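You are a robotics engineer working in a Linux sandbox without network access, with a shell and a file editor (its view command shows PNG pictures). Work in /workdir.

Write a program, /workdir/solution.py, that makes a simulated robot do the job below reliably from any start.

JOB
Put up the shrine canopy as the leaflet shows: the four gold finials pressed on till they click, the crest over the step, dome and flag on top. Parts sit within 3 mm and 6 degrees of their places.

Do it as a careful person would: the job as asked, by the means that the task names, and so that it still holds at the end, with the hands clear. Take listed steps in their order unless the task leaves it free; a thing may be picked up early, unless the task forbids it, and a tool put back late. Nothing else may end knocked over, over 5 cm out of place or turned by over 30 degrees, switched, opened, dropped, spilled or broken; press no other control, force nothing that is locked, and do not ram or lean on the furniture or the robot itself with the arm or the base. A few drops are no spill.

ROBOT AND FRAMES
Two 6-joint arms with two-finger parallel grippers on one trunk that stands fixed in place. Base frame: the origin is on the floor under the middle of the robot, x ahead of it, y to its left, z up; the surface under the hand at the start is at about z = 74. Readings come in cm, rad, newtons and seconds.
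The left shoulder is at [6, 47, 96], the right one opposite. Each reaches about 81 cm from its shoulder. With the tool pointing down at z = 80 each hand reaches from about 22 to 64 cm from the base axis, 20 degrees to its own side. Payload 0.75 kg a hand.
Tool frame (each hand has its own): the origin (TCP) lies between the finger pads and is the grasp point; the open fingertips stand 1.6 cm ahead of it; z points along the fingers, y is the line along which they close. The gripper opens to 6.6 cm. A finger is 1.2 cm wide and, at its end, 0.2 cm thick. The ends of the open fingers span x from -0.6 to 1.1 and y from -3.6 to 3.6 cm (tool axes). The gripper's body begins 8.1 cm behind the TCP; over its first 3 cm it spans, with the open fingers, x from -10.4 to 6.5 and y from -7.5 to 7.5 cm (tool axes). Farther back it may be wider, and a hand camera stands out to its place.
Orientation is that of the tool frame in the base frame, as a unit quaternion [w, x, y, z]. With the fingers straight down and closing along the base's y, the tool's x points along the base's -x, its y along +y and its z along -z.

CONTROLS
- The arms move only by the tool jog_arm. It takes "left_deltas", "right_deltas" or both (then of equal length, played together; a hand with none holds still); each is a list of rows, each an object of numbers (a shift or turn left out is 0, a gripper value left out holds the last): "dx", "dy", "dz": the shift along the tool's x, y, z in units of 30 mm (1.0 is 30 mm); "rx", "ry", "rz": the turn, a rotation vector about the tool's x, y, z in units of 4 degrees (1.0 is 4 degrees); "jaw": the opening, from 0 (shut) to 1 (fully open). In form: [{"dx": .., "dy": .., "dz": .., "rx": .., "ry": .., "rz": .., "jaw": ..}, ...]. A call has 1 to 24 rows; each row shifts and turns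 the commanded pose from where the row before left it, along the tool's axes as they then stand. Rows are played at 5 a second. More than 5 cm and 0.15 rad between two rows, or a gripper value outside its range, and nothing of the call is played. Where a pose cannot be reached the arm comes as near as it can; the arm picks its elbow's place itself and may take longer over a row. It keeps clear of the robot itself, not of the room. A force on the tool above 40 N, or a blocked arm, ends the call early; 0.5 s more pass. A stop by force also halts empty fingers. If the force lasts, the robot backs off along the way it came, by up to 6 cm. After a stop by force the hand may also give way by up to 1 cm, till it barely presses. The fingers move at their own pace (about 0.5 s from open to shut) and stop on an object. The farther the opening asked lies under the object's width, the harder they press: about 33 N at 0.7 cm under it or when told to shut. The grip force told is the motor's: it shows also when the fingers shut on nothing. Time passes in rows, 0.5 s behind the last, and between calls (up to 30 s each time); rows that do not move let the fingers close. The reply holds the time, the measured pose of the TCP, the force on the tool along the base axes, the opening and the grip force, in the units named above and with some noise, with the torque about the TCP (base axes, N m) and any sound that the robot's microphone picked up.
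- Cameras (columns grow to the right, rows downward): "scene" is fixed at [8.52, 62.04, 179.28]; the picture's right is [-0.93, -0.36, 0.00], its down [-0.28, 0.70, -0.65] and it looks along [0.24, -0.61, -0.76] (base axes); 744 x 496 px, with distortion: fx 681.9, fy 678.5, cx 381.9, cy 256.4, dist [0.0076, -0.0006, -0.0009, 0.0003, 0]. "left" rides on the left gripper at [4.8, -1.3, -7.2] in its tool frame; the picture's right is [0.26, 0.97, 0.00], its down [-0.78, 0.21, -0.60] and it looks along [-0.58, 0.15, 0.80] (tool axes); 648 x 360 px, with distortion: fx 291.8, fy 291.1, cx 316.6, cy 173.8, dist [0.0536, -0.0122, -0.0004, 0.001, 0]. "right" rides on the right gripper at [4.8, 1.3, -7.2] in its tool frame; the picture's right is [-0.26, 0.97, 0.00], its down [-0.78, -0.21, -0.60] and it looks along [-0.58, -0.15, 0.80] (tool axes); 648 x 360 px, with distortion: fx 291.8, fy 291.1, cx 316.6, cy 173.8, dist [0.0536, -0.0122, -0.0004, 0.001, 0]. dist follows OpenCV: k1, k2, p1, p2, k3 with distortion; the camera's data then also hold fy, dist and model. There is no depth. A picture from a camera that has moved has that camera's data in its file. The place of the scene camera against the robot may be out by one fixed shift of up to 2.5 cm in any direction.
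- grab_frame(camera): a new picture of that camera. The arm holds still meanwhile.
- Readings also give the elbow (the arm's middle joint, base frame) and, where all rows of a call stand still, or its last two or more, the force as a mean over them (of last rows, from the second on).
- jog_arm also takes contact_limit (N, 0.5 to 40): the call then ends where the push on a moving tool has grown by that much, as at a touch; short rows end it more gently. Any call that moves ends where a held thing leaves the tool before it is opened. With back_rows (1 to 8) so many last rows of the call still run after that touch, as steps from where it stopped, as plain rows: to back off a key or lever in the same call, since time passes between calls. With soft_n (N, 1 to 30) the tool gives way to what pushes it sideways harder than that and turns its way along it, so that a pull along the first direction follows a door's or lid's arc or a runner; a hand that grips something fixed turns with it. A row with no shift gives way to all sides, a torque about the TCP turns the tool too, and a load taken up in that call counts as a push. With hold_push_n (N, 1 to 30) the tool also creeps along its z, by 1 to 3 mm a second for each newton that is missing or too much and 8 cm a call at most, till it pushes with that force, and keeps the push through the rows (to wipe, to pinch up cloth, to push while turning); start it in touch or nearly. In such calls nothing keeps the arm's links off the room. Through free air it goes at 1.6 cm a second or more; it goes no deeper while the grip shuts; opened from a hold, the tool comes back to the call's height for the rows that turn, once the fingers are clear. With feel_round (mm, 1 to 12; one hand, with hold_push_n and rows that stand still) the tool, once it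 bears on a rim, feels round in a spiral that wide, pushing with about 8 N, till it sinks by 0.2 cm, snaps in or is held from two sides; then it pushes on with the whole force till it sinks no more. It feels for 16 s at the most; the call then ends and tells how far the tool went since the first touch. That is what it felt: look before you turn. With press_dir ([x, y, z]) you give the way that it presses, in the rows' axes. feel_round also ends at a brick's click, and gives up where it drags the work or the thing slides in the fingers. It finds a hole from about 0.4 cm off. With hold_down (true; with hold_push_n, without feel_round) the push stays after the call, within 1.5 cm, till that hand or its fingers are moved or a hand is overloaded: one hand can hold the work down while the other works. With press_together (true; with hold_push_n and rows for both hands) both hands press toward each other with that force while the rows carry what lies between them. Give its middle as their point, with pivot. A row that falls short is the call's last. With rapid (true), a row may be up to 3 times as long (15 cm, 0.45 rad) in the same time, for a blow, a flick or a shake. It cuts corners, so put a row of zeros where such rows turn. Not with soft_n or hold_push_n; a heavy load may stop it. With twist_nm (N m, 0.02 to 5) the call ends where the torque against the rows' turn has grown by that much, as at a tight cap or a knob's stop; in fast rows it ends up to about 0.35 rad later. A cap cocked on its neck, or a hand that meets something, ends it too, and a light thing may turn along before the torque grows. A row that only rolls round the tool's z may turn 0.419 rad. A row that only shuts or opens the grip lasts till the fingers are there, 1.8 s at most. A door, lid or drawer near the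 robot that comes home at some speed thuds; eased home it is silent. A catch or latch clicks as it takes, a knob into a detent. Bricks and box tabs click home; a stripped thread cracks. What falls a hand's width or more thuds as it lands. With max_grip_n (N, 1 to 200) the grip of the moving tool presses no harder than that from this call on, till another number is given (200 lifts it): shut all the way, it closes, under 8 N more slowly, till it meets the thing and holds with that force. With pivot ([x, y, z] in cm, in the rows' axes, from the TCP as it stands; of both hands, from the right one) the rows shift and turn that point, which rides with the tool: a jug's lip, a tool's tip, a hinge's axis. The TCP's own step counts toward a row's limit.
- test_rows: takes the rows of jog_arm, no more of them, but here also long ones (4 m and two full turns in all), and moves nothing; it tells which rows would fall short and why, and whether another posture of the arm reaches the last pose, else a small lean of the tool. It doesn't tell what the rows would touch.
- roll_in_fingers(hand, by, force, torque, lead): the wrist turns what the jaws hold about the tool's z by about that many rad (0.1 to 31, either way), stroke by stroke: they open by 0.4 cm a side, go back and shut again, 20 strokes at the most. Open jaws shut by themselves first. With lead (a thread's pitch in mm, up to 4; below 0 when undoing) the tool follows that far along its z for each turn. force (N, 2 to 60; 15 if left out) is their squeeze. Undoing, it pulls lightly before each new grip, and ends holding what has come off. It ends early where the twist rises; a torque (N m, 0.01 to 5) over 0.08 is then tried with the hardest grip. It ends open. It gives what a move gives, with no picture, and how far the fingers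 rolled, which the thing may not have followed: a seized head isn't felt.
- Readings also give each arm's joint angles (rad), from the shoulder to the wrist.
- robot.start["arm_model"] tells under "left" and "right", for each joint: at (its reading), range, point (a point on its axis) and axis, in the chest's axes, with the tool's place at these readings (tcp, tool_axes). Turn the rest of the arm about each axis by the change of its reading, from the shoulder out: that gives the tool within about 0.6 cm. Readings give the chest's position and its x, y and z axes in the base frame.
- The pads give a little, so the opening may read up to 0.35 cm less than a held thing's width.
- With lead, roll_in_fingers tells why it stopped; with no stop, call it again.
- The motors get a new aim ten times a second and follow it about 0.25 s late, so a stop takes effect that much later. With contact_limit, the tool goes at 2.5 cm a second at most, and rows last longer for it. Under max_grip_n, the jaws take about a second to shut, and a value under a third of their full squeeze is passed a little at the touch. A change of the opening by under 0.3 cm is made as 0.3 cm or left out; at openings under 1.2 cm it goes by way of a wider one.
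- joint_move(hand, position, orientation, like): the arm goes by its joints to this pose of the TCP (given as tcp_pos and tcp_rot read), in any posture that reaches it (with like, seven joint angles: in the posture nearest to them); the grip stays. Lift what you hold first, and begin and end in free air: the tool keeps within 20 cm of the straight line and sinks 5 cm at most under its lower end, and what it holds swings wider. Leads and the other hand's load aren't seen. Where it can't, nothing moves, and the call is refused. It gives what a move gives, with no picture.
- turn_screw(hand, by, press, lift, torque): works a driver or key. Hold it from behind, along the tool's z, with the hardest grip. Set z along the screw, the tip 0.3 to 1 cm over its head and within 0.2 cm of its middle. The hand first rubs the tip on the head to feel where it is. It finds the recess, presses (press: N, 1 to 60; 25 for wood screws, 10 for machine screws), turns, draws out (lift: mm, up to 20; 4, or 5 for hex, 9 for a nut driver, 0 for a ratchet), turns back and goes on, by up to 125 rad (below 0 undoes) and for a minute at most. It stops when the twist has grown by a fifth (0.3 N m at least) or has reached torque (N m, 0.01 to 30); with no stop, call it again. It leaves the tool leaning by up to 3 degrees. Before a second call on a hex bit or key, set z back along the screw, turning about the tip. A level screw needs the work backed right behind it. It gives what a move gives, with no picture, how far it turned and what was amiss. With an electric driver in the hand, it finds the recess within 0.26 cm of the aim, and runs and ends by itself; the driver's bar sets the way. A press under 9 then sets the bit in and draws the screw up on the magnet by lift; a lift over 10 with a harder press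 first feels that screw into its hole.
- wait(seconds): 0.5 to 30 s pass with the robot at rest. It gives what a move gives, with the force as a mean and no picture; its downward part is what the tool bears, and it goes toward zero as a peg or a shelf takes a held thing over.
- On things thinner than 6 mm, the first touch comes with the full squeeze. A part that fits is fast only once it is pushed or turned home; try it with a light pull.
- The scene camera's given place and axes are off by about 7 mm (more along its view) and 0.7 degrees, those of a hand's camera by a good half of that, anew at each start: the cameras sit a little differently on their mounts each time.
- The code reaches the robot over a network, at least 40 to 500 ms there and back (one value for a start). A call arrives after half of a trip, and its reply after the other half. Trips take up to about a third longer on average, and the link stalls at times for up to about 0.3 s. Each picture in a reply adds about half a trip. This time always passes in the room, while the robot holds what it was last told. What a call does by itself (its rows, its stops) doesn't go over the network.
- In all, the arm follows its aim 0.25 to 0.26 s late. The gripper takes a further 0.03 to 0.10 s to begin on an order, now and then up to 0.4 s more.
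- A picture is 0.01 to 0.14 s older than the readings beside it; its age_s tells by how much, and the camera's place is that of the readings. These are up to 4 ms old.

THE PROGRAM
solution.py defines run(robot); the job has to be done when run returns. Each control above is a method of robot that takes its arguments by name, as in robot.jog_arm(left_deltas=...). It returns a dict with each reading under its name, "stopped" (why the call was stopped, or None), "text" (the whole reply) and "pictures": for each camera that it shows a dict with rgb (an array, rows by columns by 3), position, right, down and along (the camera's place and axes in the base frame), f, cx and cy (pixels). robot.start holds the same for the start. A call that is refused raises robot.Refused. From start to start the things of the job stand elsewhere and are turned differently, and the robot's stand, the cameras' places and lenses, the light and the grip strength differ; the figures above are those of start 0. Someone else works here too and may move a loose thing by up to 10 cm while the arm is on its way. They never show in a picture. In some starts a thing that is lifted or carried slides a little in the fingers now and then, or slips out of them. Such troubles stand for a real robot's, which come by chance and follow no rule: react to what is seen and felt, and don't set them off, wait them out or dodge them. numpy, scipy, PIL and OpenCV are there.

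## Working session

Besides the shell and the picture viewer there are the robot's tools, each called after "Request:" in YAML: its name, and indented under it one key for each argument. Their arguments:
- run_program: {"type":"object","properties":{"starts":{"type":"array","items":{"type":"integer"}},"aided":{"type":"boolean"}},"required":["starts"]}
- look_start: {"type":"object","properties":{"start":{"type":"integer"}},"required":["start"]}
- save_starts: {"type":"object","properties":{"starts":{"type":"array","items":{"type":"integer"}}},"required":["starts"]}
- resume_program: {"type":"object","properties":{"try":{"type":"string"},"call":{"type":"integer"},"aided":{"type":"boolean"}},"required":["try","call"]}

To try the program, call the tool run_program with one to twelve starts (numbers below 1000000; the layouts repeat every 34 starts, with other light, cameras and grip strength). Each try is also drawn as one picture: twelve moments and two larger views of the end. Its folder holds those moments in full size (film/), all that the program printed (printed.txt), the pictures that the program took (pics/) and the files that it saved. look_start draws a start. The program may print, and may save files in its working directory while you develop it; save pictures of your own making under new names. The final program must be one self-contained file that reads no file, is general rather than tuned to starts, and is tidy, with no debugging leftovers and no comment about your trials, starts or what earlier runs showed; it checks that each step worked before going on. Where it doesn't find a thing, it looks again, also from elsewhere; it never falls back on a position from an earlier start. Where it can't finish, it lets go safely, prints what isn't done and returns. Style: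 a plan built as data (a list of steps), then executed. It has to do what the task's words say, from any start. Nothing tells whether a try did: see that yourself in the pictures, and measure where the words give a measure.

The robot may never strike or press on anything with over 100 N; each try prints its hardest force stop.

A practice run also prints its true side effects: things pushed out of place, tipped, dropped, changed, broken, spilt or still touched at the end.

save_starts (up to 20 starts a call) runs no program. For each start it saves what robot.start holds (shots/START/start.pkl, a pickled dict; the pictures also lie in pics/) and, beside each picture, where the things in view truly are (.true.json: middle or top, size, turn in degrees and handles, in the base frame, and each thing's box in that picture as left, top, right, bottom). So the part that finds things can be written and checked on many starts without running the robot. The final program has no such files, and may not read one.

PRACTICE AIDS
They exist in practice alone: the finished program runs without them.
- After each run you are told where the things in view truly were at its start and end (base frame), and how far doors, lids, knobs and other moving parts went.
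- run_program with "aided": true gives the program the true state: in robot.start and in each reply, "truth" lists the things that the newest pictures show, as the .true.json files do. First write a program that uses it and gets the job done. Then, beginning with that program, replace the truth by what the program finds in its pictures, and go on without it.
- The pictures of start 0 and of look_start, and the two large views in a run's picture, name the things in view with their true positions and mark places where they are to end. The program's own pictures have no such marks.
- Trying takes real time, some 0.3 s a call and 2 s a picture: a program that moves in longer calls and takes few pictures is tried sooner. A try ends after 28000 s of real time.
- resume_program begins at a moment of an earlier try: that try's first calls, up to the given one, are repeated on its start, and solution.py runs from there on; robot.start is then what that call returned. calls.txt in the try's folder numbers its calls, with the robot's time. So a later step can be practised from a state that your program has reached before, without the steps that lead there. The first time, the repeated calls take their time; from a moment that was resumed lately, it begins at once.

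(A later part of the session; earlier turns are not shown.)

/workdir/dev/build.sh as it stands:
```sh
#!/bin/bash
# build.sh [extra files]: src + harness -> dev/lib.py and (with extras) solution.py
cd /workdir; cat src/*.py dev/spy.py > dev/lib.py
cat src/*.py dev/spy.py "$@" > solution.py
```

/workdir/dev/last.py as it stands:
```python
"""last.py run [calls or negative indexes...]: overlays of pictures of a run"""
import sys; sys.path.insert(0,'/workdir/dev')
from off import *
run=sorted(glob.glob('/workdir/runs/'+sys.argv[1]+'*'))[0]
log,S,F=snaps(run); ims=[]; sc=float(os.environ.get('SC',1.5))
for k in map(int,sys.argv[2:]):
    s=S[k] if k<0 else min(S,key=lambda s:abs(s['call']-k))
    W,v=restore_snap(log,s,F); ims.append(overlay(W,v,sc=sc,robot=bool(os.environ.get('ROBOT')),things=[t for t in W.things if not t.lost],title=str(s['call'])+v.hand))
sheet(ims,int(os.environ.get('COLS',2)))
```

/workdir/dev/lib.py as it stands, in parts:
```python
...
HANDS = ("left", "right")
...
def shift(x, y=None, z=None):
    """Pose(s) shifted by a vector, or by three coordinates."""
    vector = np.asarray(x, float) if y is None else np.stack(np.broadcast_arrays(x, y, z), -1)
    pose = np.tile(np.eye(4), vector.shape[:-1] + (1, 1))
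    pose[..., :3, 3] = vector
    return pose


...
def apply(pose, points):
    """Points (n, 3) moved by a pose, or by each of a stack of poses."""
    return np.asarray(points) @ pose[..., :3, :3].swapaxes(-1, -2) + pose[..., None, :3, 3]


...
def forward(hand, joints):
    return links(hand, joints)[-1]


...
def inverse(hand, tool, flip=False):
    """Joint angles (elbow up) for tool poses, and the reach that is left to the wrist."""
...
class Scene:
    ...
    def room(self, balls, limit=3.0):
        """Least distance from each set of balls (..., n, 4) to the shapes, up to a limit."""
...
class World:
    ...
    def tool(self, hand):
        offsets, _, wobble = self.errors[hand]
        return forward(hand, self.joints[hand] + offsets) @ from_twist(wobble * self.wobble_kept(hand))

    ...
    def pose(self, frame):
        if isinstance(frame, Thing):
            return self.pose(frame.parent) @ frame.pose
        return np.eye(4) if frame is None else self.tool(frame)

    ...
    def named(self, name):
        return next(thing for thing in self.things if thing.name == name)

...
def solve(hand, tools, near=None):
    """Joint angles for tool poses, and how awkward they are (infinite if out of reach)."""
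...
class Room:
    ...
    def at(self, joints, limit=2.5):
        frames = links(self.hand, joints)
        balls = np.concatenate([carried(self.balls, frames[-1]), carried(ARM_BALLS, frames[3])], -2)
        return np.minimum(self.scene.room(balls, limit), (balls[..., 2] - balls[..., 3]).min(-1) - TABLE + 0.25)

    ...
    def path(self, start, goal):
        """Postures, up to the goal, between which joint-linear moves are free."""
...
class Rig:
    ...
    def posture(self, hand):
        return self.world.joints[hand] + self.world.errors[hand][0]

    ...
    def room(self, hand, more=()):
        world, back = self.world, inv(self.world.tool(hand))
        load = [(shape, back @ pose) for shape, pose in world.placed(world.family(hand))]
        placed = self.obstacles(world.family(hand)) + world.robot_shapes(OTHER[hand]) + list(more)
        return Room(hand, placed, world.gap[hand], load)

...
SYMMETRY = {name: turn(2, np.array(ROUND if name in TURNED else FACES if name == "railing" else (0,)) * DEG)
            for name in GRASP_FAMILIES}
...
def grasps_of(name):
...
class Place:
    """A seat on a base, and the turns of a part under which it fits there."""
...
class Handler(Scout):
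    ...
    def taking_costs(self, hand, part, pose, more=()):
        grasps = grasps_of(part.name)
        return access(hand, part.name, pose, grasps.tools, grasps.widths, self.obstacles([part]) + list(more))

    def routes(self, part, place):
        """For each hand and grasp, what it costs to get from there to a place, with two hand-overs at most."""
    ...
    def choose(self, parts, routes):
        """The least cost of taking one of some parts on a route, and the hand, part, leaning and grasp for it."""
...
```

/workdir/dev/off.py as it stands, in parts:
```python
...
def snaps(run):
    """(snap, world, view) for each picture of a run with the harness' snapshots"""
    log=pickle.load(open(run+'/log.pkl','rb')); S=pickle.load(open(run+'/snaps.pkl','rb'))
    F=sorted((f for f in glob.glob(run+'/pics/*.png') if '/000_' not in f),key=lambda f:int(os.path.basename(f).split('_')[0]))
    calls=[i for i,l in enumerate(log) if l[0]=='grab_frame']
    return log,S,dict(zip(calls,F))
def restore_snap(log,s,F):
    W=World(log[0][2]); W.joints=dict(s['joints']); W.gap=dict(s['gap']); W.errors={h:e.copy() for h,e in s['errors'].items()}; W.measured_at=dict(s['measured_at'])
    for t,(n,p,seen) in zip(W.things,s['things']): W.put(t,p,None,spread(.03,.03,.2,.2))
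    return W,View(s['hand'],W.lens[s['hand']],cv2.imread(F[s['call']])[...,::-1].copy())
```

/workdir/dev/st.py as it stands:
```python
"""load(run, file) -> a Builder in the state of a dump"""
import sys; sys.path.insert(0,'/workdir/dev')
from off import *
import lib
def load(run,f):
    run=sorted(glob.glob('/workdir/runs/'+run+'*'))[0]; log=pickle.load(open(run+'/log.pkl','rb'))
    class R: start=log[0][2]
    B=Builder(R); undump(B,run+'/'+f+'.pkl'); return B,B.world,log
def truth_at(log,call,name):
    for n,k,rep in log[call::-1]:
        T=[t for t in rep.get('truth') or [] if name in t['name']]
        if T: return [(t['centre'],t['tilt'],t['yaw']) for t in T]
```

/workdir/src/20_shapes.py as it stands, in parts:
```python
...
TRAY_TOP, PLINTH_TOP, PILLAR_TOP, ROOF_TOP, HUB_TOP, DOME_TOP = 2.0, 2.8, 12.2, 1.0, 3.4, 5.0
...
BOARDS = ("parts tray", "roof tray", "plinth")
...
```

```bash
cd /workdir && cat dev/tr.py; python3 - <<'EOF'
import pickle,numpy as np
np.set_printoptions(precision=2,suppress=True,linewidth=200)
for st,a,b in ((2,124,141),(8,175,194)):
    L=pickle.load(open('runs/029_start%d/log.pkl'%st,'rb')); print(st)
    for i in range(a,b):
        n,k,r=L[i]; T=[(t['centre'],t['tilt']) for t in r.get('truth') or [] if 'screen' in t['name']]
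        print(i,n,k.get('camera') or k.get('hand') or list(k)[0],r.get('left_tcp_pos'),r.get('left_finger_gap'),r.get('left_contact_force'),T)
EOF
SC=1.2 python3 dev/last.py 029_start2 131 133 140 155
```

```text
"""tr.py run name from to: model against truth for a thing"""
import sys; sys.path.insert(0,'/workdir/dev')
from st import *
run=sorted(glob.glob('/workdir/runs/'+sys.argv[1]+'*'))[0]; name=sys.argv[2]; a,b=int(sys.argv[3]),int(sys.argv[4])
log,S,F=snaps(run); SS={s['call']:s for s in S}
for c in range(a,min(b+1,len(log))):
    n,k,rep=log[c]
    if c in SS:
        s=SS[c]; T=[t for t in rep.get('truth') or [] if name in t['name']]
        cs=SHAPES[name].corners; mid=(cs.min(0)+cs.max(0))/2
        M=[(apply(p,[mid])[0],p,seen) for nn,p,seen in s['things'] if nn==name]
        if len(sys.argv)>5: M=[M[int(sys.argv[5])]]
        m,p,seen=M[0]
        t=min(T,key=lambda t:norm(t['centre']-m)) if T else None
        print(c,'look',s['hand'][0],'model',m,int(round(57.3*lean_of(p))),seen,'true',t and (t['centre'],t['tilt'],t['yaw']))
    elif 'refused' in rep: pass
    elif n!='wait':
        h=k.get('hand') or [x for x in HANDS if x+'_deltas' in k][0]
        rows=k.get(h+'_deltas',[]); jaw=[r['jaw'] for r in rows if 'jaw' in r]
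        print(c,n[:5],h[0],'jaw%.2f'%(6.6*jaw[0]) if jaw else '',rep[h+'_tcp_pos'],rep[h+'_finger_gap'],rep[h+'_contact_force'],lib.tail(rep)[:60])
2
124 grab_frame right None None None [([63.4, 25.8, 80.7], 0)]
125 grab_frame left None None None [([63.4, 25.8, 80.7], 0)]
126 joint_move right [41.76, 8.33, 92.17] 6.6 [-1.0, 1.3, 1.0] [([63.4, 25.8, 80.7], 0)]
127 joint_move right [41.75, 8.34, 92.16] 6.6 [-0.2, 0.2, 1.0] [([63.4, 25.8, 80.7], 0)]
128 wait seconds [41.76, 8.34, 92.15] 6.6 [-1.0, 0.3, 1.2] [([63.4, 25.8, 80.7], 0)]
129 jog_arm left_deltas [41.76, 8.34, 92.15] 2.15 [-2.1, 1.5, 0.0] [([63.4, 25.8, 80.7], 0)]
130 joint_move left [56.04, 30.48, 99.03] 2.15 [-18.2, 1.7, -4.5] [([63.4, 25.8, 80.7], 0)]
131 joint_move left [62.67, 28.49, 89.16] 2.15 [-20.6, 3.2, -0.6] [([63.4, 25.8, 80.7], 0)]
132 wait seconds [62.74, 28.48, 89.16] 2.15 [-20.1, 2.6, 0.0] [([63.4, 25.8, 80.7], 0)]
133 grab_frame left None None None [([63.4, 25.8, 80.7], 0)]
134 jog_arm left_deltas [63.79, 28.06, 88.74] 2.21 [0.9, 7.0, 16.2] [([63.9, 25.7, 80.7], 6)]
135 jog_arm left_deltas [64.32, 28.03, 88.6] 2.17 [-0.9, -0.4, 1.7] [([64.2, 25.6, 80.7], 9)]
136 jog_arm left_deltas [63.65, 30.46, 94.37] 2.15 [19.8, -2.3, -0.4] [([64.3, 25.6, 80.7], 9)]
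137 jog_arm left_deltas [63.66, 30.51, 94.52] 2.15 [20.1, -1.5, 0.2] [([64.3, 25.6, 80.7], 9)]
138 joint_move left [62.68, 28.46, 89.15] 2.15 [-20.8, 4.0, -0.8] [([64.3, 25.6, 80.7], 9)]
139 wait seconds [62.66, 28.43, 89.04] 2.15 [-10.8, 1.6, 0.8] [([64.3, 25.6, 80.7], 9)]
140 grab_frame left None None None [([64.3, 25.6, 80.7], 9)]
8
175 grab_frame right None None None [([62.7, 17.7, 80.7], 0)]
176 grab_frame left None None None [([62.7, 17.7, 80.7], 0)]
177 joint_move right [53.54, 1.51, 95.54] 6.61 [-2.2, 1.7, 1.4] [([62.7, 17.7, 80.7], 0)]
178 wait seconds [53.54, 1.51, 95.53] 6.61 [-0.4, 2.1, 0.7] [([62.7, 17.7, 80.7], 0)]
179 jog_arm left_deltas [53.59, 1.56, 95.54] 2.12 [2.3, -2.0, 2.5] [([62.7, 17.7, 80.7], 0)]
180 joint_move left [68.09, 10.58, 107.48] 2.12 [-22.1, 8.8, -4.9] [([62.7, 17.7, 80.7], 0)]
181 joint_move left [67.23, 18.79, 95.36] 2.12 [2.2, -1.4, 3.5] [([62.7, 17.7, 80.7], 0)]
182 joint_move left [62.83, 26.41, 88.27] 2.12 [1.9, -0.9, 3.5] [([62.7, 17.7, 80.7], 0)]
183 wait seconds [62.79, 26.4, 88.22] 2.12 [0.3, -0.6, 2.8] [([62.7, 17.7, 80.7], 0)]
184 grab_frame left None None None [([62.7, 17.7, 80.7], 0)]
185 jog_arm left_deltas [63.01, 24.82, 86.36] 2.12 [-18.4, 5.3, 5.5] [([62.9, 17.5, 80.7], 2)]
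186 jog_arm left_deltas [63.28, 24.81, 86.29] 2.14 [17.1, 3.1, 10.0] [([63.1, 17.5, 80.7], 4)]
187 jog_arm left_deltas [62.93, 24.83, 86.29] 2.14 [18.6, 4.5, 11.1] [([62.9, 17.5, 80.7], 2)]
188 grab_frame left None None None [([62.9, 17.5, 80.7], 2)]
189 jog_arm left_deltas [63.99, 24.68, 86.2] 2.14 [-15.7, 9.3, 11.0] [([63.5, 17.5, 80.7], 8)]
190 jog_arm left_deltas [63.96, 24.17, 86.12] 2.21 [18.9, 11.8, 20.8] [([63.5, 17.0, 80.7], 9)]
191 jog_arm left_deltas [63.32, 22.73, 86.04] 2.27 [24.3, 9.7, 27.1] [([62.7, 15.6, 80.7], 9)]
192 jog_arm left_deltas [60.47, 20.43, 81.5] 0.0 [-0.2, 0.3, 3.0] [([61.8, 14.9, 80.7], 0)]
193 jog_arm left_deltas [60.4, 20.43, 81.42] 2.11 [2.4, -0.6, 2.7] [([62.6, 14.8, 80.7], 9)]
```

View /workdir/tmp/m1.png

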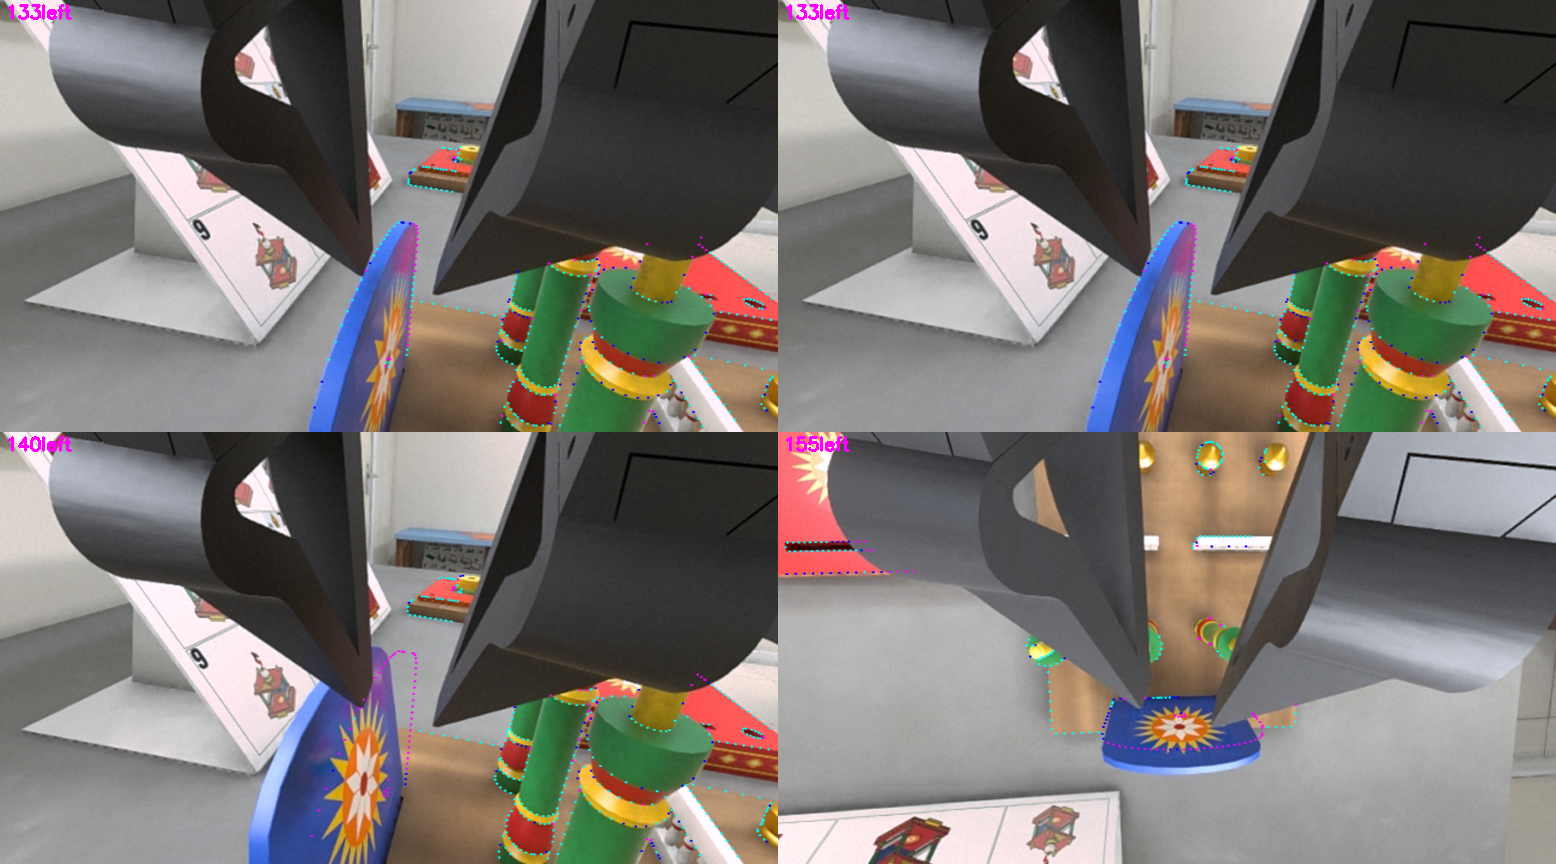

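```bash
cd /workdir && python3 dev/tr.py 029_start13 screen 138 152 | cut -c1-150; cat > tmp/d2.py <<'EOF'
import sys; sys.path.insert(0,'/workdir/dev')
from st import *
for run,c in (('029_start2',133),('029_start8',184),('029_start13',139),('029_start9',183)):
    log,S,F=snaps(glob.glob('/workdir/runs/'+run)[0]); s=min(S,key=lambda s:abs(s['call']-c)); W,v=restore_snap(log,s,F)
    T=inv(W.named('screen').pose)@W.tool('left'); print(run,s['call'],'tool in screen',T[:3,3],'tip',apply(T,[(0,0,1.6)]),W.joints['left'],inverse('left',W.tool('left'))[1])
log=pickle.load(open('/workdir/runs/029_start13/log.pkl','rb'))
for i in (146,147,148): print(i,log[i][0],log[i][1].get('position'),np.array(log[i][1].get('like',0)),log[i][2].get('left_joint angles'))
B,W,log=load('029_start12','trouble_780'); print(B.posture('right'),B.posture('left'),[(k,W.named(k).pose[:2,3]) for k in BOARDS])
parts=[t for t in W.things if t.name=='finial']; R=B.routes(parts[0],Place(W.named('roof'),shift(7.4,5.9,ROOF_TOP),SYMMETRY['finial']))
cost,hand,part,lean,i=B.choose(parts,R); g=grasps_of('finial').tools[i]; T=W.pose(part)@g; print(cost,hand,T[:3,3],T[:3,2])
q=solve(hand,T@shift(0,0,-5),solve(hand,T)[0])[0]; room=B.room(hand); print(q,room.at(q),room.at(B.posture(hand)))
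for k in range(5):
    t0=time.time()
    try: print(len(room.path(B.posture(hand),q)),time.time()-t0)
    except NoWay: print('no',time.time()-t0)
for d in (shift(0,0,3),shift(0,0,5),shift(0,0,10),shift(0,0,16),shift(-5,0,5),shift(-5,-5,10)):
    j,a=solve(hand,d@forward(hand,q),q); print(d[:3,3],a,room.at(j),inverse(hand,d@forward(hand,q))[1])
for h in HANDS: print(h,min((B.taking_costs(h,p,W.pose(p))+R[h]).min() for p in parts))
EOF
python3 tmp/d2.py
```

```text
139 look l model [59.31 13.17 80.61] 1 (29, 34) true ([59.0, 13.1, 80.7], 0, -101.0)
140 jog_a l  [60.37, 19.66, 85.04] 2.12 [17.5, -4.0, -0.8] 
141 look l model [59.3  13.18 80.61] 1 (32, 35) true ([59.0, 13.1, 80.7], 0, -101.0)
142 jog_a l  [60.0, 18.35, 83.58] 2.12 [3.0, -0.5, 4.0] 
143 jog_a l  [59.9, 18.2, 83.5] 2.12 [2.4, -0.2, 3.8] 
144 jog_a l  [59.95, 18.17, 83.49] 2.12 [-19.2, 6.6, 2.0] 
145 jog_a l jaw0.00 [59.95, 18.16, 83.48] 0.5 [-1.7, 1.5, 4.3] 
146 jog_a l  [59.84, 18.2, 87.63] 0.5 [1.1, 0.3, -6.4] 
147 look l model [59.26 13.29 84.85] 1 (16, 29) true ([59.0, 13.1, 84.9], 1, -101.0)
148 joint l  [61.8, 14.27, 95.74] 0.5 [-8.7, 2.5, -3.7] stopped (left hand): the force on the tool passed its limit 
149 joint l  [43.15, -2.14, 93.58] 0.5 [13.2, -11.8, -2.4] 
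150 joint l  [43.08, -2.1, 88.81] 0.5 [1.1, -1.4, 3.7] 
152 look l model [43.4  -7.25 85.96] 5 (17, 31) true ([43.2, -7.4, 86.0], 4, -90.0)
029_start2 133 tool in screen [-2.39 -0.97 12.71] tip [[-1.59 -0.86 11.33]] [ 0.13  0.89  0.83  0.59  1.35 -1.61] 2.7840061710180137
029_start8 184 tool in screen [-8.53 -0.91 11.59] tip [[-7.41 -0.81 10.45]] [0.11 0.94 0.86 0.84 1.33 1.32] 3.038125034337952
029_start13 139 tool in screen [-8.66  0.21 11.67] tip [[-7.53  0.19 10.54]] [ 0.2   1.09  0.59  0.78  1.51 -1.57] 0.944284238266988
029_start9 183 tool in screen [-2.42  0.44 12.51] tip [[-1.61  0.44 11.12]] [ 0.26  0.81  0.99  0.53  1.22 -1.39] 4.216149630980908
146 jog_arm None 0 [0.26, 1.056, 0.0, 0.639, 0.78, 1.45, -1.543]
147 grab_frame None 0 None
148 joint_move [56.79099219078012, 12.33730067265223, 124.68302133269547] [ 0.34  0.64  0.    0.42  0.96  1.26 -1.33] [0.3, 0.998, 0.0, 0.536, 0.857, 1.365, -1.428]
[ 0.86  0.4   1.32 -0.16  1.22  0.68] [ 0.   -0.52  1.99 -0.    1.67 -0.  ] [('parts tray', array([54.94, 10.43])), ('roof tray', array([ 57.96, -48.16])), ('plinth', array([ 42.7 , -10.29]))]
7.942781891634096 right [43.52  9.5  77.68] [ 0.82  0.27 -0.5 ]
[ 1.24  0.98  1.22 -1.44  0.77  1.96] 0.80486661195755 2.5
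no 1.2115099430084229
no 1.0933558940887451
no 1.192415714263916
no 1.5457310676574707
no 1.1408720016479492
[0. 0. 3.] 0.20660002947193157 -0.4427749514579773 8.032000806521474
[0. 0. 5.] 0.34384064703418415 -0.6646530032157898 8.102769191785832
[ 0.  0. 10.] 0.6800337853576204 2.3325419425964355 7.946597659940927
[ 0.  0. 16.] 1.143546861816016 2.5 7.138753923890214
[-5.  0.  5.] 0.544255771844356 1.2737808227539062 9.501524099447572
[-5. -5. 10.] 0.9256712306296907 0.18388545513153076 14.169062068414881
left inf
right 7.942781891634096
```

```bash
cd /workdir && grep -h -E "press  *[0-9]|SKIP|shoulder" runs/029_start*/log.txt | sed 's/heard: //' | cut -c1-175 | head -70
```

```text
 648       press 13  [-0.04  0.03 -0.01  0.04 -0.01 -0.16] [-2.9, 5.0, 13.1] 1.91 [([43.3, -7.3, 91.8], 1)]
 649       press 17  [ 0.04  0.09 -0.04 -0.25 -0.04  0.12] [1.9, -2.0, 15.2] 1.91 [([43.3, -7.2, 91.8], 1)]
 650       press 21 snap [ 0.04  0.01  0.03  0.14 -0.09  0.14] [2.5, -3.1, 22.4] 1.91 [([43.2, -7.3, 91.7], 0)]
 724       press 13 snap [ 0.01  0.05 -0.   -0.16 -0.15  0.26] [3.4, -6.8, 19.3] 1.91 [([31.5, -7.1, 91.7], 0)]
 766    SKIP in-grip press
 771    shoulder left 0.41838002914939365 7.958701389094124
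 784       press 13  [-0.04  0.04 -0.07 -0.04 -0.14  0.  ] [-0.3, 1.2, 15.8] 1.64 [([43.5, 7.5, 91.8], 0)]
 785       press 17 snap [ 0.03  0.05  0.11 -0.12 -0.08 -0.08] [7.5, -7.0, 22.0] 1.68 [([43.5, 7.5, 91.7], 0)]
 821       press 13 snap [ 0.1   0.1  -0.07 -0.12  0.11  0.04] [0.4, 0.5, 15.4] 1.91 [([31.8, 7.8, 91.7], 0)]
 652       press 13  [ 0.08  0.06 -0.16  0.12 -0.09 -0.07] [-2.9, 3.7, 3.7] 1.91 [([43.2, -15.0, 91.8], 1)]
 653       press 17 snap [ 0.03  0.12 -0.04 -0.15  0.3  -0.17] [-5.3, 12.1, 13.4] 1.91 [([43.1, -15.1, 91.7], 0)]
 690    SKIP in-grip press
 695    shoulder right 0.0021746170718057677 0.0
 707       press 13 snap [-0.04  0.05 -0.06 -0.1  -0.08 -0.  ] [0.4, -1.1, 18.4] 1.4 [([31.3, -15.0, 91.7], 0)]
 740       press 13  [-0.04  0.02 -0.12 -0.16 -0.31  0.22] [8.6, -11.0, 14.8] 1.91 [([43.0, -0.2, 91.8], 1)]
 741       press 17 snap [-0.    0.03 -0.03 -0.08  0.15  0.02] [-7.2, 8.0, 13.3] 1.91 [([43.1, -0.2, 91.7], 0)]
 779       press 13 snap [-0.06  0.02 -0.04 -0.1  -0.36 -0.06] [1.3, -1.3, 16.9] 1.94 [([31.3, -0.3, 91.7], 0)]
 662       press 13  [ 0.03 -0.04 -0.05  0.03  0.2  -0.19] [-6.1, -5.1, 11.4] 1.9 [([43.8, -20.0, 91.8], 0)]
 663       press 17 snap [ 0.04  0.03  0.07 -0.02  0.11 -0.1 ] [-1.7, -2.5, 18.5] 1.9 [([43.7, -19.9, 91.7], 1)]
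 707       press 13  [ 0.06 -0.08 -0.12  0.26  0.    0.11] [-5.0, -7.1, 15.3] 1.95 [([31.7, -19.9, 91.8], 1)]
 708       press 17 snap [ 0.02 -0.04 -0.01  0.13  0.29  0.26] [1.4, 3.9, 22.0] 1.95 [([31.7, -20.0, 91.7], 1)]
 750    SKIP in-grip press
 755    shoulder right 0.5658401995746905 7.958701389094124
 770       press 13 snap [-0.13 -0.1   0.02  0.17 -0.26  0.06] [-2.7, -2.5, 14.2] 1.5 [([43.7, -5.4, 91.7], 0)]
 829       press 13  [-0.1  -0.01 -0.07  0.16 -0.17 -0.19] [-0.2, -0.5, 15.4] 1.9 [([31.8, -5.4, 91.8], 1)]
 830       press 17 snap [-0.03  0.04  0.01 -0.17 -0.07  0.02] [2.5, -3.7, 19.6] 1.9 [([31.8, -5.4, 91.7], 0)]
 565       press 13 snap [-0.1   0.    0.02 -0.03 -0.23 -0.05] [0.3, 1.6, 16.0] 1.94 [([38.4, -16.9, 91.7], 0)]
 609    SKIP in-grip press
 614    shoulder right 0.0011035547740157175 0.0
 626       press 13 snap [-0.06 -0.02  0.01 -0.07 -0.09  0.03] [-0.8, -1.3, 17.3] 1.44 [([26.8, -16.4, 91.7], 0)]
 663       press 13  [ 0.   -0.06 -0.12 -0.06 -0.02  0.03] [-3.7, 5.3, 12.4] 1.96 [([39.0, -2.1, 91.8], 1)]
 664       press 17 snap [ 0.02  0.01  0.02  0.04 -0.03  0.06] [-1.9, 3.0, 17.7] 1.96 [([39.1, -2.1, 91.7], 0)]
 710       press 13 snap [-0.14 -0.14 -0.03  0.3   0.16 -0.13] [3.7, -3.1, 17.9] 1.92 [([27.2, -1.9, 91.7], 1)]
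 656       press 13  [ 0.06 -0.11  0.08  0.13 -0.06  0.18] [-8.2, 14.6, 10.0] 1.93 [([43.9, -12.7, 91.8], 4)]
 657       press 17  [-0.17 -0.09 -0.11 -0.1  -0.03 -0.05] [10.2, -17.9, 11.6] 1.93 [([43.7, -12.4, 91.8], 4)]
 658       press 21 snap [ 0.02 -0.05  0.14  0.06 -0.16 -0.08] [-9.3, 17.6, 15.3] 1.93 [([43.9, -12.7, 91.7], 2)]
 703       press 13  [-0.04 -0.12 -0.15  0.08 -0.44  0.18] [5.8, -13.1, 13.8] 1.93 [([32.1, -12.1, 91.8], 1)]
 704       press 17 snap [-0.05 -0.07 -0.05  0.14  0.05  0.02] [-5.4, 12.7, 14.2] 1.93 [([32.1, -12.2, 91.7], 0)]
 745       press 13 snap [-0.03 -0.02 -0.01 -0.11  0.01  0.25] [0.3, 0.5, 14.9] 1.93 [([44.4, 2.3, 91.7], 0)]
 791    SKIP in-grip press
 796    shoulder left 0.17796428385781446 0.0
 808       press 13  [-0.03  0.05  0.1   0.01 -0.04 -0.1 ] [-4.3, 5.6, 12.7] 1.69 [([32.6, 2.7, 91.8], 1)]
 809       press 17  [ 0.06  0.07  0.11  0.    0.22 -0.02] [2.8, -3.8, 15.4] 1.69 [([32.5, 2.8, 91.8], 1)]
 810       press 21 snap [ 0.05  0.05  0.2   0.08  0.23 -0.03] [0.7, -2.5, 15.4] 1.71 [([32.5, 2.8, 91.7], 0)]
```

```bash
cd /workdir && bash dev/build.sh && wc -l src/*.py && cat src/00_head.py src/10_maths.py src/20_shapes.py
```

```text
    43 src/00_head.py
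   119 src/10_maths.py
   192 src/20_shapes.py
   241 src/30_vision.py
   317 src/40_world.py
    92 src/45_finding.py
   117 src/50_room.py
   206 src/60_rig.py
   136 src/65_scout.py
   133 src/70_grasps.py
   260 src/80_handling.py
   122 src/85_seating.py
   249 src/90_job.py
    60 src/95_plan.py
  2287 total
"""Put up the shrine canopy with two arms and their hand cameras.

The program keeps a model of the table: every part as a few convex pieces, and a
Kalman filter over their poses and the errors of both arms, fed by the edges in each
picture. Grasps, hand-overs and paths are planned in that model. The job itself is the
list PLAN at the end of the file. Lengths are in cm, angles in rad unless noted.
"""
from collections import Counter
from contextlib import suppress
from dataclasses import dataclass
from functools import cache
from itertools import product

import cv2
import numpy as np
from numpy.linalg import inv, norm
from scipy.sparse.csgraph import dijkstra
from scipy.spatial.transform import Rotation

cv2.setNumThreads(1)
RNG = np.random.default_rng(0)
DEG = np.pi / 180
TABLE = 74.0
HANDS = ("left", "right")
OTHER = {"left": "right", "right": "left"}


class Trouble(Exception):
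    """A step did not go as planned; it may be tried again."""


class NoWay(Trouble):
    """No grasp or path was found."""


class Astray(Trouble):
    """A thing is not where the model has it."""

    def __init__(self, thing):
        super().__init__(f"the {thing.name} is not where it was")
        self.thing = thing


# ---------------------------------------------------------------- poses and kinematics

def turn(axis, angle):
    """Pose(s) turned about a coordinate axis (0, 1, 2 for x, y, z)."""
    angle = np.asarray(angle, float)
    i, j = (axis + 1) % 3, (axis + 2) % 3
    pose = np.tile(np.eye(4), angle.shape + (1, 1))
    pose[..., i, i] = pose[..., j, j] = np.cos(angle)
    pose[..., j, i] = np.sin(angle)
    pose[..., i, j] = -np.sin(angle)
    return pose


def shift(x, y=None, z=None):
    """Pose(s) shifted by a vector, or by three coordinates."""
    vector = np.asarray(x, float) if y is None else np.stack(np.broadcast_arrays(x, y, z), -1)
    pose = np.tile(np.eye(4), vector.shape[:-1] + (1, 1))
    pose[..., :3, 3] = vector
    return pose


def from_twist(twist):
    pose = shift(twist[:3])
    pose[:3, :3] = Rotation.from_rotvec(twist[3:]).as_matrix()
    return pose


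def to_twist(pose):
    return np.r_[pose[:3, 3], Rotation.from_matrix(pose[:3, :3]).as_rotvec()]


def apply(pose, points):
    """Points (n, 3) moved by a pose, or by each of a stack of poses."""
    return np.asarray(points) @ pose[..., :3, :3].swapaxes(-1, -2) + pose[..., None, :3, 3]


def adjoint(pose):
    """Maps a twist in the pose's own frame to the same twist in the outer frame."""
    rot, out = pose[:3, :3], np.zeros((6, 6))
    out[:3, :3] = out[3:, 3:] = rot
    out[:3, 3:] = np.cross(pose[:3, 3], rot.T).T
    return out


def unit(vector):
    return vector / (norm(vector, axis=-1, keepdims=True) + 1e-12)


def wrap(angle):
    return (angle + np.pi) % (2 * np.pi) - np.pi


def heading(vector):
    return np.arctan2(vector[..., 1], vector[..., 0])


def lean_of(pose):
    return np.arccos(np.clip(pose[..., 2, 2], -1, 1))


def between(start, goal, share):
    """The pose a share of the way from one to another."""
    return start @ from_twist(share * to_twist(inv(start) @ goal))


def apart_by(start, goal):
    """How far the rim of a board moves between two poses."""
    twist = to_twist(inv(start) @ goal)
    return norm(twist[:2]) + 10 * abs(twist[5])


SHOULDER = {"left": np.array([6.0, 47.0, 96.0]), "right": np.array([6.0, -47.0, 96.0])}
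MIRROR = {"left": np.array([-1, 1, 1, -1, 1, -1]), "right": np.ones(6)}
JOINT_AXES = (2, 1, 1, 2, 1, 2)
UPPER_ARM, FOREARM, HAND_LENGTH = np.array([5.955, 0.0, 30.0]), 30.0, 19.974
JOINT_LOW = np.array([-3.05, -1.81, 0.2, -3.05, -1.83, -3.05])
JOINT_HIGH = np.array([3.05, 1.22, 3.1, 3.05, 2.19, 3.05])


def links(hand, joints):
    """Frames of the six joints, and last that of the tool, for joint angles (..., 6)."""
    joints = np.asarray(joints) * MIRROR[hand]
    steps = (SHOULDER[hand], (0, 0, 0), UPPER_ARM, (0, 0, FOREARM), (0, 0, 0), (0, 0, 0))
    frames, frame = [], np.eye(4)
    for k, (step, axis) in enumerate(zip(steps, JOINT_AXES)):
        frame = frame @ shift(step) @ turn(axis, joints[..., k])
        frames.append(frame)
    return frames + [frame @ shift(0, 0, HAND_LENGTH)]


def forward(hand, joints):
    return links(hand, joints)[-1]


def jacobian(hand, joints):
    """Twist of the tool, in its own frame, for each joint's turn."""
    frames = links(hand, joints)
    back = inv(frames[-1])
    columns = [adjoint(back @ frame)[:, 3 + axis] for frame, axis in zip(frames, JOINT_AXES)]
    return np.array(columns).T * MIRROR[hand]


def inverse(hand, tool, flip=False):
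    """Joint angles (elbow up) for tool poses, and the reach that is left to the wrist."""
    wrist = tool[..., :3, 3] - HAND_LENGTH * tool[..., :3, 2] - SHOULDER[hand]
    upper, crook = norm(UPPER_ARM), np.arctan2(UPPER_ARM[0], UPPER_ARM[2])
    span = norm(wrist, axis=-1)
    bend = np.arccos(np.clip((span ** 2 - upper ** 2 - FOREARM ** 2) / (2 * upper * FOREARM), -1, 1))
    waist = heading(wrist)
    pitch = (np.arctan2(norm(wrist[..., :2], axis=-1), wrist[..., 2]) - crook
             - np.arctan2(FOREARM * np.sin(bend), upper + FOREARM * np.cos(bend)))
    rest = turn(1, -pitch - bend - crook) @ turn(2, -waist) @ tool
    roll, nod = heading(rest[..., :3, 2]), lean_of(rest)
    spin = np.arctan2(rest[..., 2, 1], -rest[..., 2, 0])
    half = np.where(flip, np.pi, 0.0)
    joints = [waist, pitch, bend + crook, wrap(roll + half), np.where(flip, -nod, nod), wrap(spin + half)]
    return np.stack(joints, -1) * MIRROR[hand], upper + FOREARM - span


# ---------------------------------------------------------------- shapes of the things

ANY, RED, ORANGE, YELLOW, GOLD, GREEN, BLUE, WOOD, WHITE, DARK, ROBOT, GLARE = range(12)
SIDES = 20


@dataclass
class Piece:
    """A convex piece between two polygons.

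    Its kind tells which edges show: all ("flat"), rims and outline ("round"), only the
    upper polygon ("print", which has no bulk) or none ("blank").
    """
    lower: np.ndarray
    upper: np.ndarray
    colour: int
    kind: str = "flat"

    def hull(self):
        """The two polygons, with a cone widened to a cylinder."""
        if self.kind != "round":
            return self.lower, self.upper
        radius = max(self.lower[0, 0], self.upper[0, 0])
        return ring(radius, self.lower[0, 2]), ring(radius, self.upper[0, 2])


def ring(radius, z, x=0.0, y=0.0):
    angle = np.arange(SIDES) * 2 * np.pi / SIDES
    return np.c_[x + 1.005 * radius * np.cos(angle), y + 1.005 * radius * np.sin(angle), np.full(SIDES, z)]


def square(x0, x1, y0, y1, z):
    return np.array([(x0, y0, z), (x1, y0, z), (x1, y1, z), (x0, y1, z)], float)


def box(x0, x1, y0, y1, z0, z1, colour, kind="flat"):
    return [Piece(square(x0, x1, y0, y1, z0), square(x0, x1, y0, y1, z1), colour, kind)]


def lathe(start, *steps):
    """Turned body from a start (radius, z) and steps (radius, z, colour)."""
    points = [start] + [step[:2] for step in steps]
    return [Piece(ring(*a), ring(*b), step[2], "round")
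            for a, b, step in zip(points, points[1:], steps) if b[1] > a[1]]


def plate(outline, colour, half=0.3, kind="flat"):
    """Upright plate with a convex outline of (x, z) points."""
    faces = [np.array([(x, y, z) for x, z in outline], float) for y in (half, -half)]
    return [Piece(*faces, colour, kind)]


def mirrored(half):
    return list(half) + [(-x, z) for x, z in reversed(half) if x]


def spot(x, y, z, radius, colour=DARK):
    return [Piece(ring(radius, z, x, y), ring(radius, z + 0.004, x, y), colour, "print")]


def slot(x, y, z, length, width):
    return box(x - length / 2, x + length / 2, y - width / 2, y + width / 2, z, z + 0.004, DARK, "print")


def moved(pieces, pose):
    return [Piece(apply(pose, p.lower), apply(pose, p.upper), p.colour, p.kind) for p in pieces]


def planes_of(a, b):
    """Outward normals and offsets of the sides, then of the two ends, padded to one length."""
    caps = [np.cross(c, np.roll(c, -1, 0)).sum(0) for c in (a, b)]
    normals = unit(np.vstack([np.cross(np.roll(a + b, -1, 0) - a - b, b - a), caps]))
    anchors = np.vstack([a, a[0], b[0]])
    normals *= np.sign(((anchors - (a + b).mean(0) / 2) * normals).sum(1))[:, None]
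    return np.c_[normals, (normals * anchors).sum(1)][np.minimum(np.arange(SIDES + 2), len(a) + 1)]


def ball_round(points):
    middle = (points.min(0) + points.max(0)) / 2
    return np.r_[middle, norm(points - middle, axis=1).max()]


class Shape:
    """Pieces made ready for ray casts, distance tests and edge tracking."""

    def __init__(self, pieces):
        self.pieces = pieces
        self.corners = np.vstack([np.vstack([p.lower, p.upper]) for p in pieces])
        self.colours = np.array([p.colour for p in pieces])
        self.solid = np.array([p.kind != "print" for p in pieces])
        self.planes = np.array([planes_of(p.lower, p.upper) for p in pieces])
        self.hulls = np.array([planes_of(*p.hull()) for p in pieces])
        self.balls = np.array([ball_round(np.vstack(p.hull())) for p in pieces])
        self.middle, self.radius = ball_round(self.corners)[:3], ball_round(self.corners)[3]
        marks, spacing = [np.zeros((0, 9))], min(0.4, self.radius / 14)
        for k, piece in enumerate(pieces):
            a, b, n = piece.lower, piece.upper, len(piece.lower)
            along_a, along_b = np.roll(a, -1, 0) - a, np.roll(b, -1, 0) - b
            edges = [(b[i], along_b[i], i, n + 1, 0) for i in range(n) if piece.kind != "blank"]
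            if piece.kind in ("flat", "round"):
                edges += [(a[i], along_a[i], i, n, 0) for i in range(n)]
                edges += [(a[i], b[i] - a[i], i, (i - 1) % n, piece.kind == "round") for i in range(n)]
            for start, along, one, two, smooth in edges:
                count = int(np.clip(norm(along) / spacing, 1, 30))
                points = start + np.outer((np.arange(count) + 0.5) / count, along)
                rest = [*unit(along), k * (SIDES + 2) + one, k * (SIDES + 2) + two, smooth]
                marks.append(np.c_[points, np.tile(rest, (count, 1))])
        marks = np.vstack(marks)
        self.points, self.tangents = marks[:, :3], marks[:, 3:6]
        self.faces, self.smooth = marks[:, 6:8].astype(int), marks[:, 8] > 0


# Parts have their origin where they seat, x to the right, y to the back and z up.
CORNERS = [(-7.4, 5.9), (7.4, 5.9), (-7.4, -5.9), (7.4, -5.9)]
TRAY_TOP, PLINTH_TOP, PILLAR_TOP, ROOF_TOP, HUB_TOP, DOME_TOP = 2.0, 2.8, 12.2, 1.0, 3.4, 5.0
UPRIGHT = turn(0, 90 * DEG)
DOME_HOLE = (-8, -9.5)

SHAPES = {name: Shape(pieces) for name, pieces in {
    "plinth": box(-9.5, 9.5, -8, 8, 0, PLINTH_TOP - 0.01, ANY)
    + box(-9.5, 9.5, -8, 8, PLINTH_TOP - 0.01, PLINTH_TOP, RED)
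    + box(-3.5, 3.5, -9.8, -8, 0, 1.4, YELLOW)
    + [p for x, y in CORNERS for p in spot(x, y, PLINTH_TOP, 0.64)]
    + slot(0, 5.9, PLINTH_TOP, 10.08, 0.68)
    + slot(-7.4, 0, PLINTH_TOP, 0.68, 6.48) + slot(7.4, 0, PLINTH_TOP, 0.68, 6.48)
    + [Piece(ring(3.2, PLINTH_TOP), ring(3.2, PLINTH_TOP + 0.004), ANY, "blank")],
    "roof": box(-9.5, 9.5, -8, 8, 0, ROOF_TOP - 0.01, ANY)
    + box(-9.5, 9.5, -8, 8, ROOF_TOP - 0.01, ROOF_TOP, RED)
    + lathe((3.4, ROOF_TOP), (3.4, 1.13, GREEN), (2.6, 1.52, GREEN), (2.6, HUB_TOP, YELLOW))
    + [p for x, y in CORNERS for p in spot(x, y, ROOF_TOP, 0.44)]
    + slot(0, -6.8, ROOF_TOP, 4.08, 0.68) + spot(0, 0, HUB_TOP, 0.84),
    "screen": plate(mirrored([(6, 0)] + [(6 * np.cos(a), 8.2 + 2.6 * np.sin(a))
                                         for a in np.arange(5) * 18 * DEG] + [(0, 10.8)]), BLUE)
    + plate(mirrored([(5, -1.4), (5, 0)]), BLUE)
    + [Piece(*(apply(shift(0, y, 5.4) @ UPRIGHT, ring(3.9, 0)) for y in (-0.3, -0.304)), ANY, "blank")]
    + moved(spot(0, 0, 0.305, 0.48, RED), shift(0, 0, 5.4) @ UPRIGHT),
    "railing": plate(mirrored([(4.4, 2.66), (4.4, 3.8)]), WHITE) + plate(mirrored([(4.4, 0), (4.4, 0.74)]), WHITE)
    + plate(mirrored([(3.2, -1.4), (3.2, 0)]), WHITE) + plate(mirrored([(4.15, 0.74), (4.15, 2.66)]), ANY, 0.25, "blank"),
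    "crest": plate(mirrored([(4.2, 0), (4.2, 1.0), (3.2, 2.0), (2.2, 2.1)]), YELLOW)
    + plate(mirrored([(2.2, 2.1), (1.3, 3.3), (0, 4.2)]), YELLOW) + plate(mirrored([(2, -1), (2, 0)]), YELLOW),
    "pillar": lathe((0.45, -1.4), (0.6, -1.25, GREEN), (0.6, 0, GREEN), (1.1, 0, GREEN), (1.1, 1.15, GREEN),
                    (0.8, 1.5, YELLOW), (1.04, 1.8, YELLOW), (1.08, 2.25, RED), (0.78, 3.45, RED),
                    (0.97, 3.68, YELLOW), (0.83, 3.98, YELLOW), (0.83, 9.78, GREEN), (0.99, 10.05, YELLOW),
                    (0.76, 10.4, YELLOW), (0.95, 11.0, RED), (1.1, 11.4, GREEN), (1.1, PILLAR_TOP, GREEN),
                    (0.4, PILLAR_TOP, YELLOW), (0.4, 14.0, YELLOW), (0.2, 14.2, YELLOW)),
    "finial": lathe((0.93, 0), (0.93, 0.24, GOLD), (0.78, 0.5, GOLD), (0.98, 0.8, GOLD), (1.04, 1.8, GOLD),
                    (0.48, 2.29, YELLOW), (0.67, 2.59, GOLD), (0.08, 3.42, YELLOW)),
    "dome": lathe((0.65, -1.2), (0.8, -1.05, YELLOW), (0.8, 0, YELLOW), (2.25, 0, YELLOW), (2.25, 0.28, YELLOW),
                  (2.64, 0.9, WHITE), (2.78, 1.7, WHITE), (2.57, 2.6, WHITE), (1.99, 3.4, WHITE), (1.19, 4.0, WHITE),
                  (0.75, 4.4, YELLOW), (0.9, 4.75, YELLOW), (0.8, DOME_TOP, YELLOW)) + spot(0, 0, DOME_TOP, 0.29),
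    "flag": lathe((0.15, -1.4), (0.25, -1.3, YELLOW), (0.25, 0, YELLOW), (0.64, 0, ORANGE), (0.64, 1.3, ORANGE),
                  (0.25, 1.6, ORANGE), (0.25, 5.5, YELLOW))
    + plate([(0.2, 2.7), (3.35, 2.45), (1.85, 3.65), (0.2, 3.9)], ORANGE, 0.06)
    + plate([(0.2, 3.9), (1.85, 3.65), (2.85, 3.95), (0.2, 5.45)], ORANGE, 0.06),
    "parts tray": box(-12, 12, -14, 14, 0, TRAY_TOP, WOOD),
    "roof tray": box(-12, 12, -14, 14, 0, TRAY_TOP, WOOD)
    + spot(*DOME_HOLE, TRAY_TOP, 0.84) + spot(-2, -9.5, TRAY_TOP, 0.29),
}.items()}

TURNED = ("pillar", "finial", "dome")

# The things that stand loose on the table, and where the other parts come in the two trays.
KIT = {
    "parts tray": [("screen", 0, 11)] + [("railing", x, -3.5) for x in (-6, 6)]
    + [(name, x, y) for name, y in (("pillar", 4), ("finial", -10.5)) for x in (-8.4, -2.8, 2.8, 8.4)],
    "roof tray": [("roof", 0, 5), ("crest", 6.6, -9.5)],
    "plinth": [], "dome": [], "flag": [],
}
BOARDS = ("parts tray", "roof tray", "plinth")

# Room to keep clear of: the leaning leaflet, the finished shrine, and the table before it is known.
BACKDROP = Shape(moved(box(0, 10, -90, 90, 0, 34, ANY, "blank"), turn(1, 28 * DEG)))
SHRINE = Shape(box(-9.5, 9.5, -9.8, 8, 0, 20, ANY, "blank"))
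UNKNOWN = Shape(box(20, 80, -80, 60, TABLE, TABLE + 17, ANY, "blank"))

# The gripper in the tool frame; the finger is the one at +y, with the jaws shut.
FINGER = ([Piece(square(-0.6, 0.65, 0, 0.25, 1.6), square(-3.1, 2.3, 0.1, 2.65, -4.5), ROBOT, "blank")]
          + box(-3.1, 2.5, 0.1, 2.65, -7.5, -4.5, ROBOT, "blank"))
FINGERS = [Shape(FINGER), Shape(moved(FINGER, np.diag([1.0, -1.0, 1.0, 1.0])))]
PALM = Shape([p for sides in ((-3.3, 1.8, -7.5, 7.5, -10, -7.5), (-10.4, -3.3, -2.3, 2.3, -14, -9.3),
                              (-3.8, 3.4, -3.2, 3.2, -23, -10), (1.8, 6.5, -2.6, 2.6, -9.3, -6.8))
              for p in box(*sides, ROBOT, "blank")])
ARM = Shape(box(-2.6, 2.6, -2.6, 2.6, -FOREARM, 0, ROBOT, "blank"))


def arm_shapes(frames, gap):
    """Fingers, palm and forearm, placed by the frames of an arm's joints and tool."""
    tool = frames[-1]
    return [(FINGERS[0], tool @ shift(0, gap / 2, 0)), (FINGERS[1], tool @ shift(0, -gap / 2, 0)), (PALM, tool),
            (ARM, frames[3])]
```

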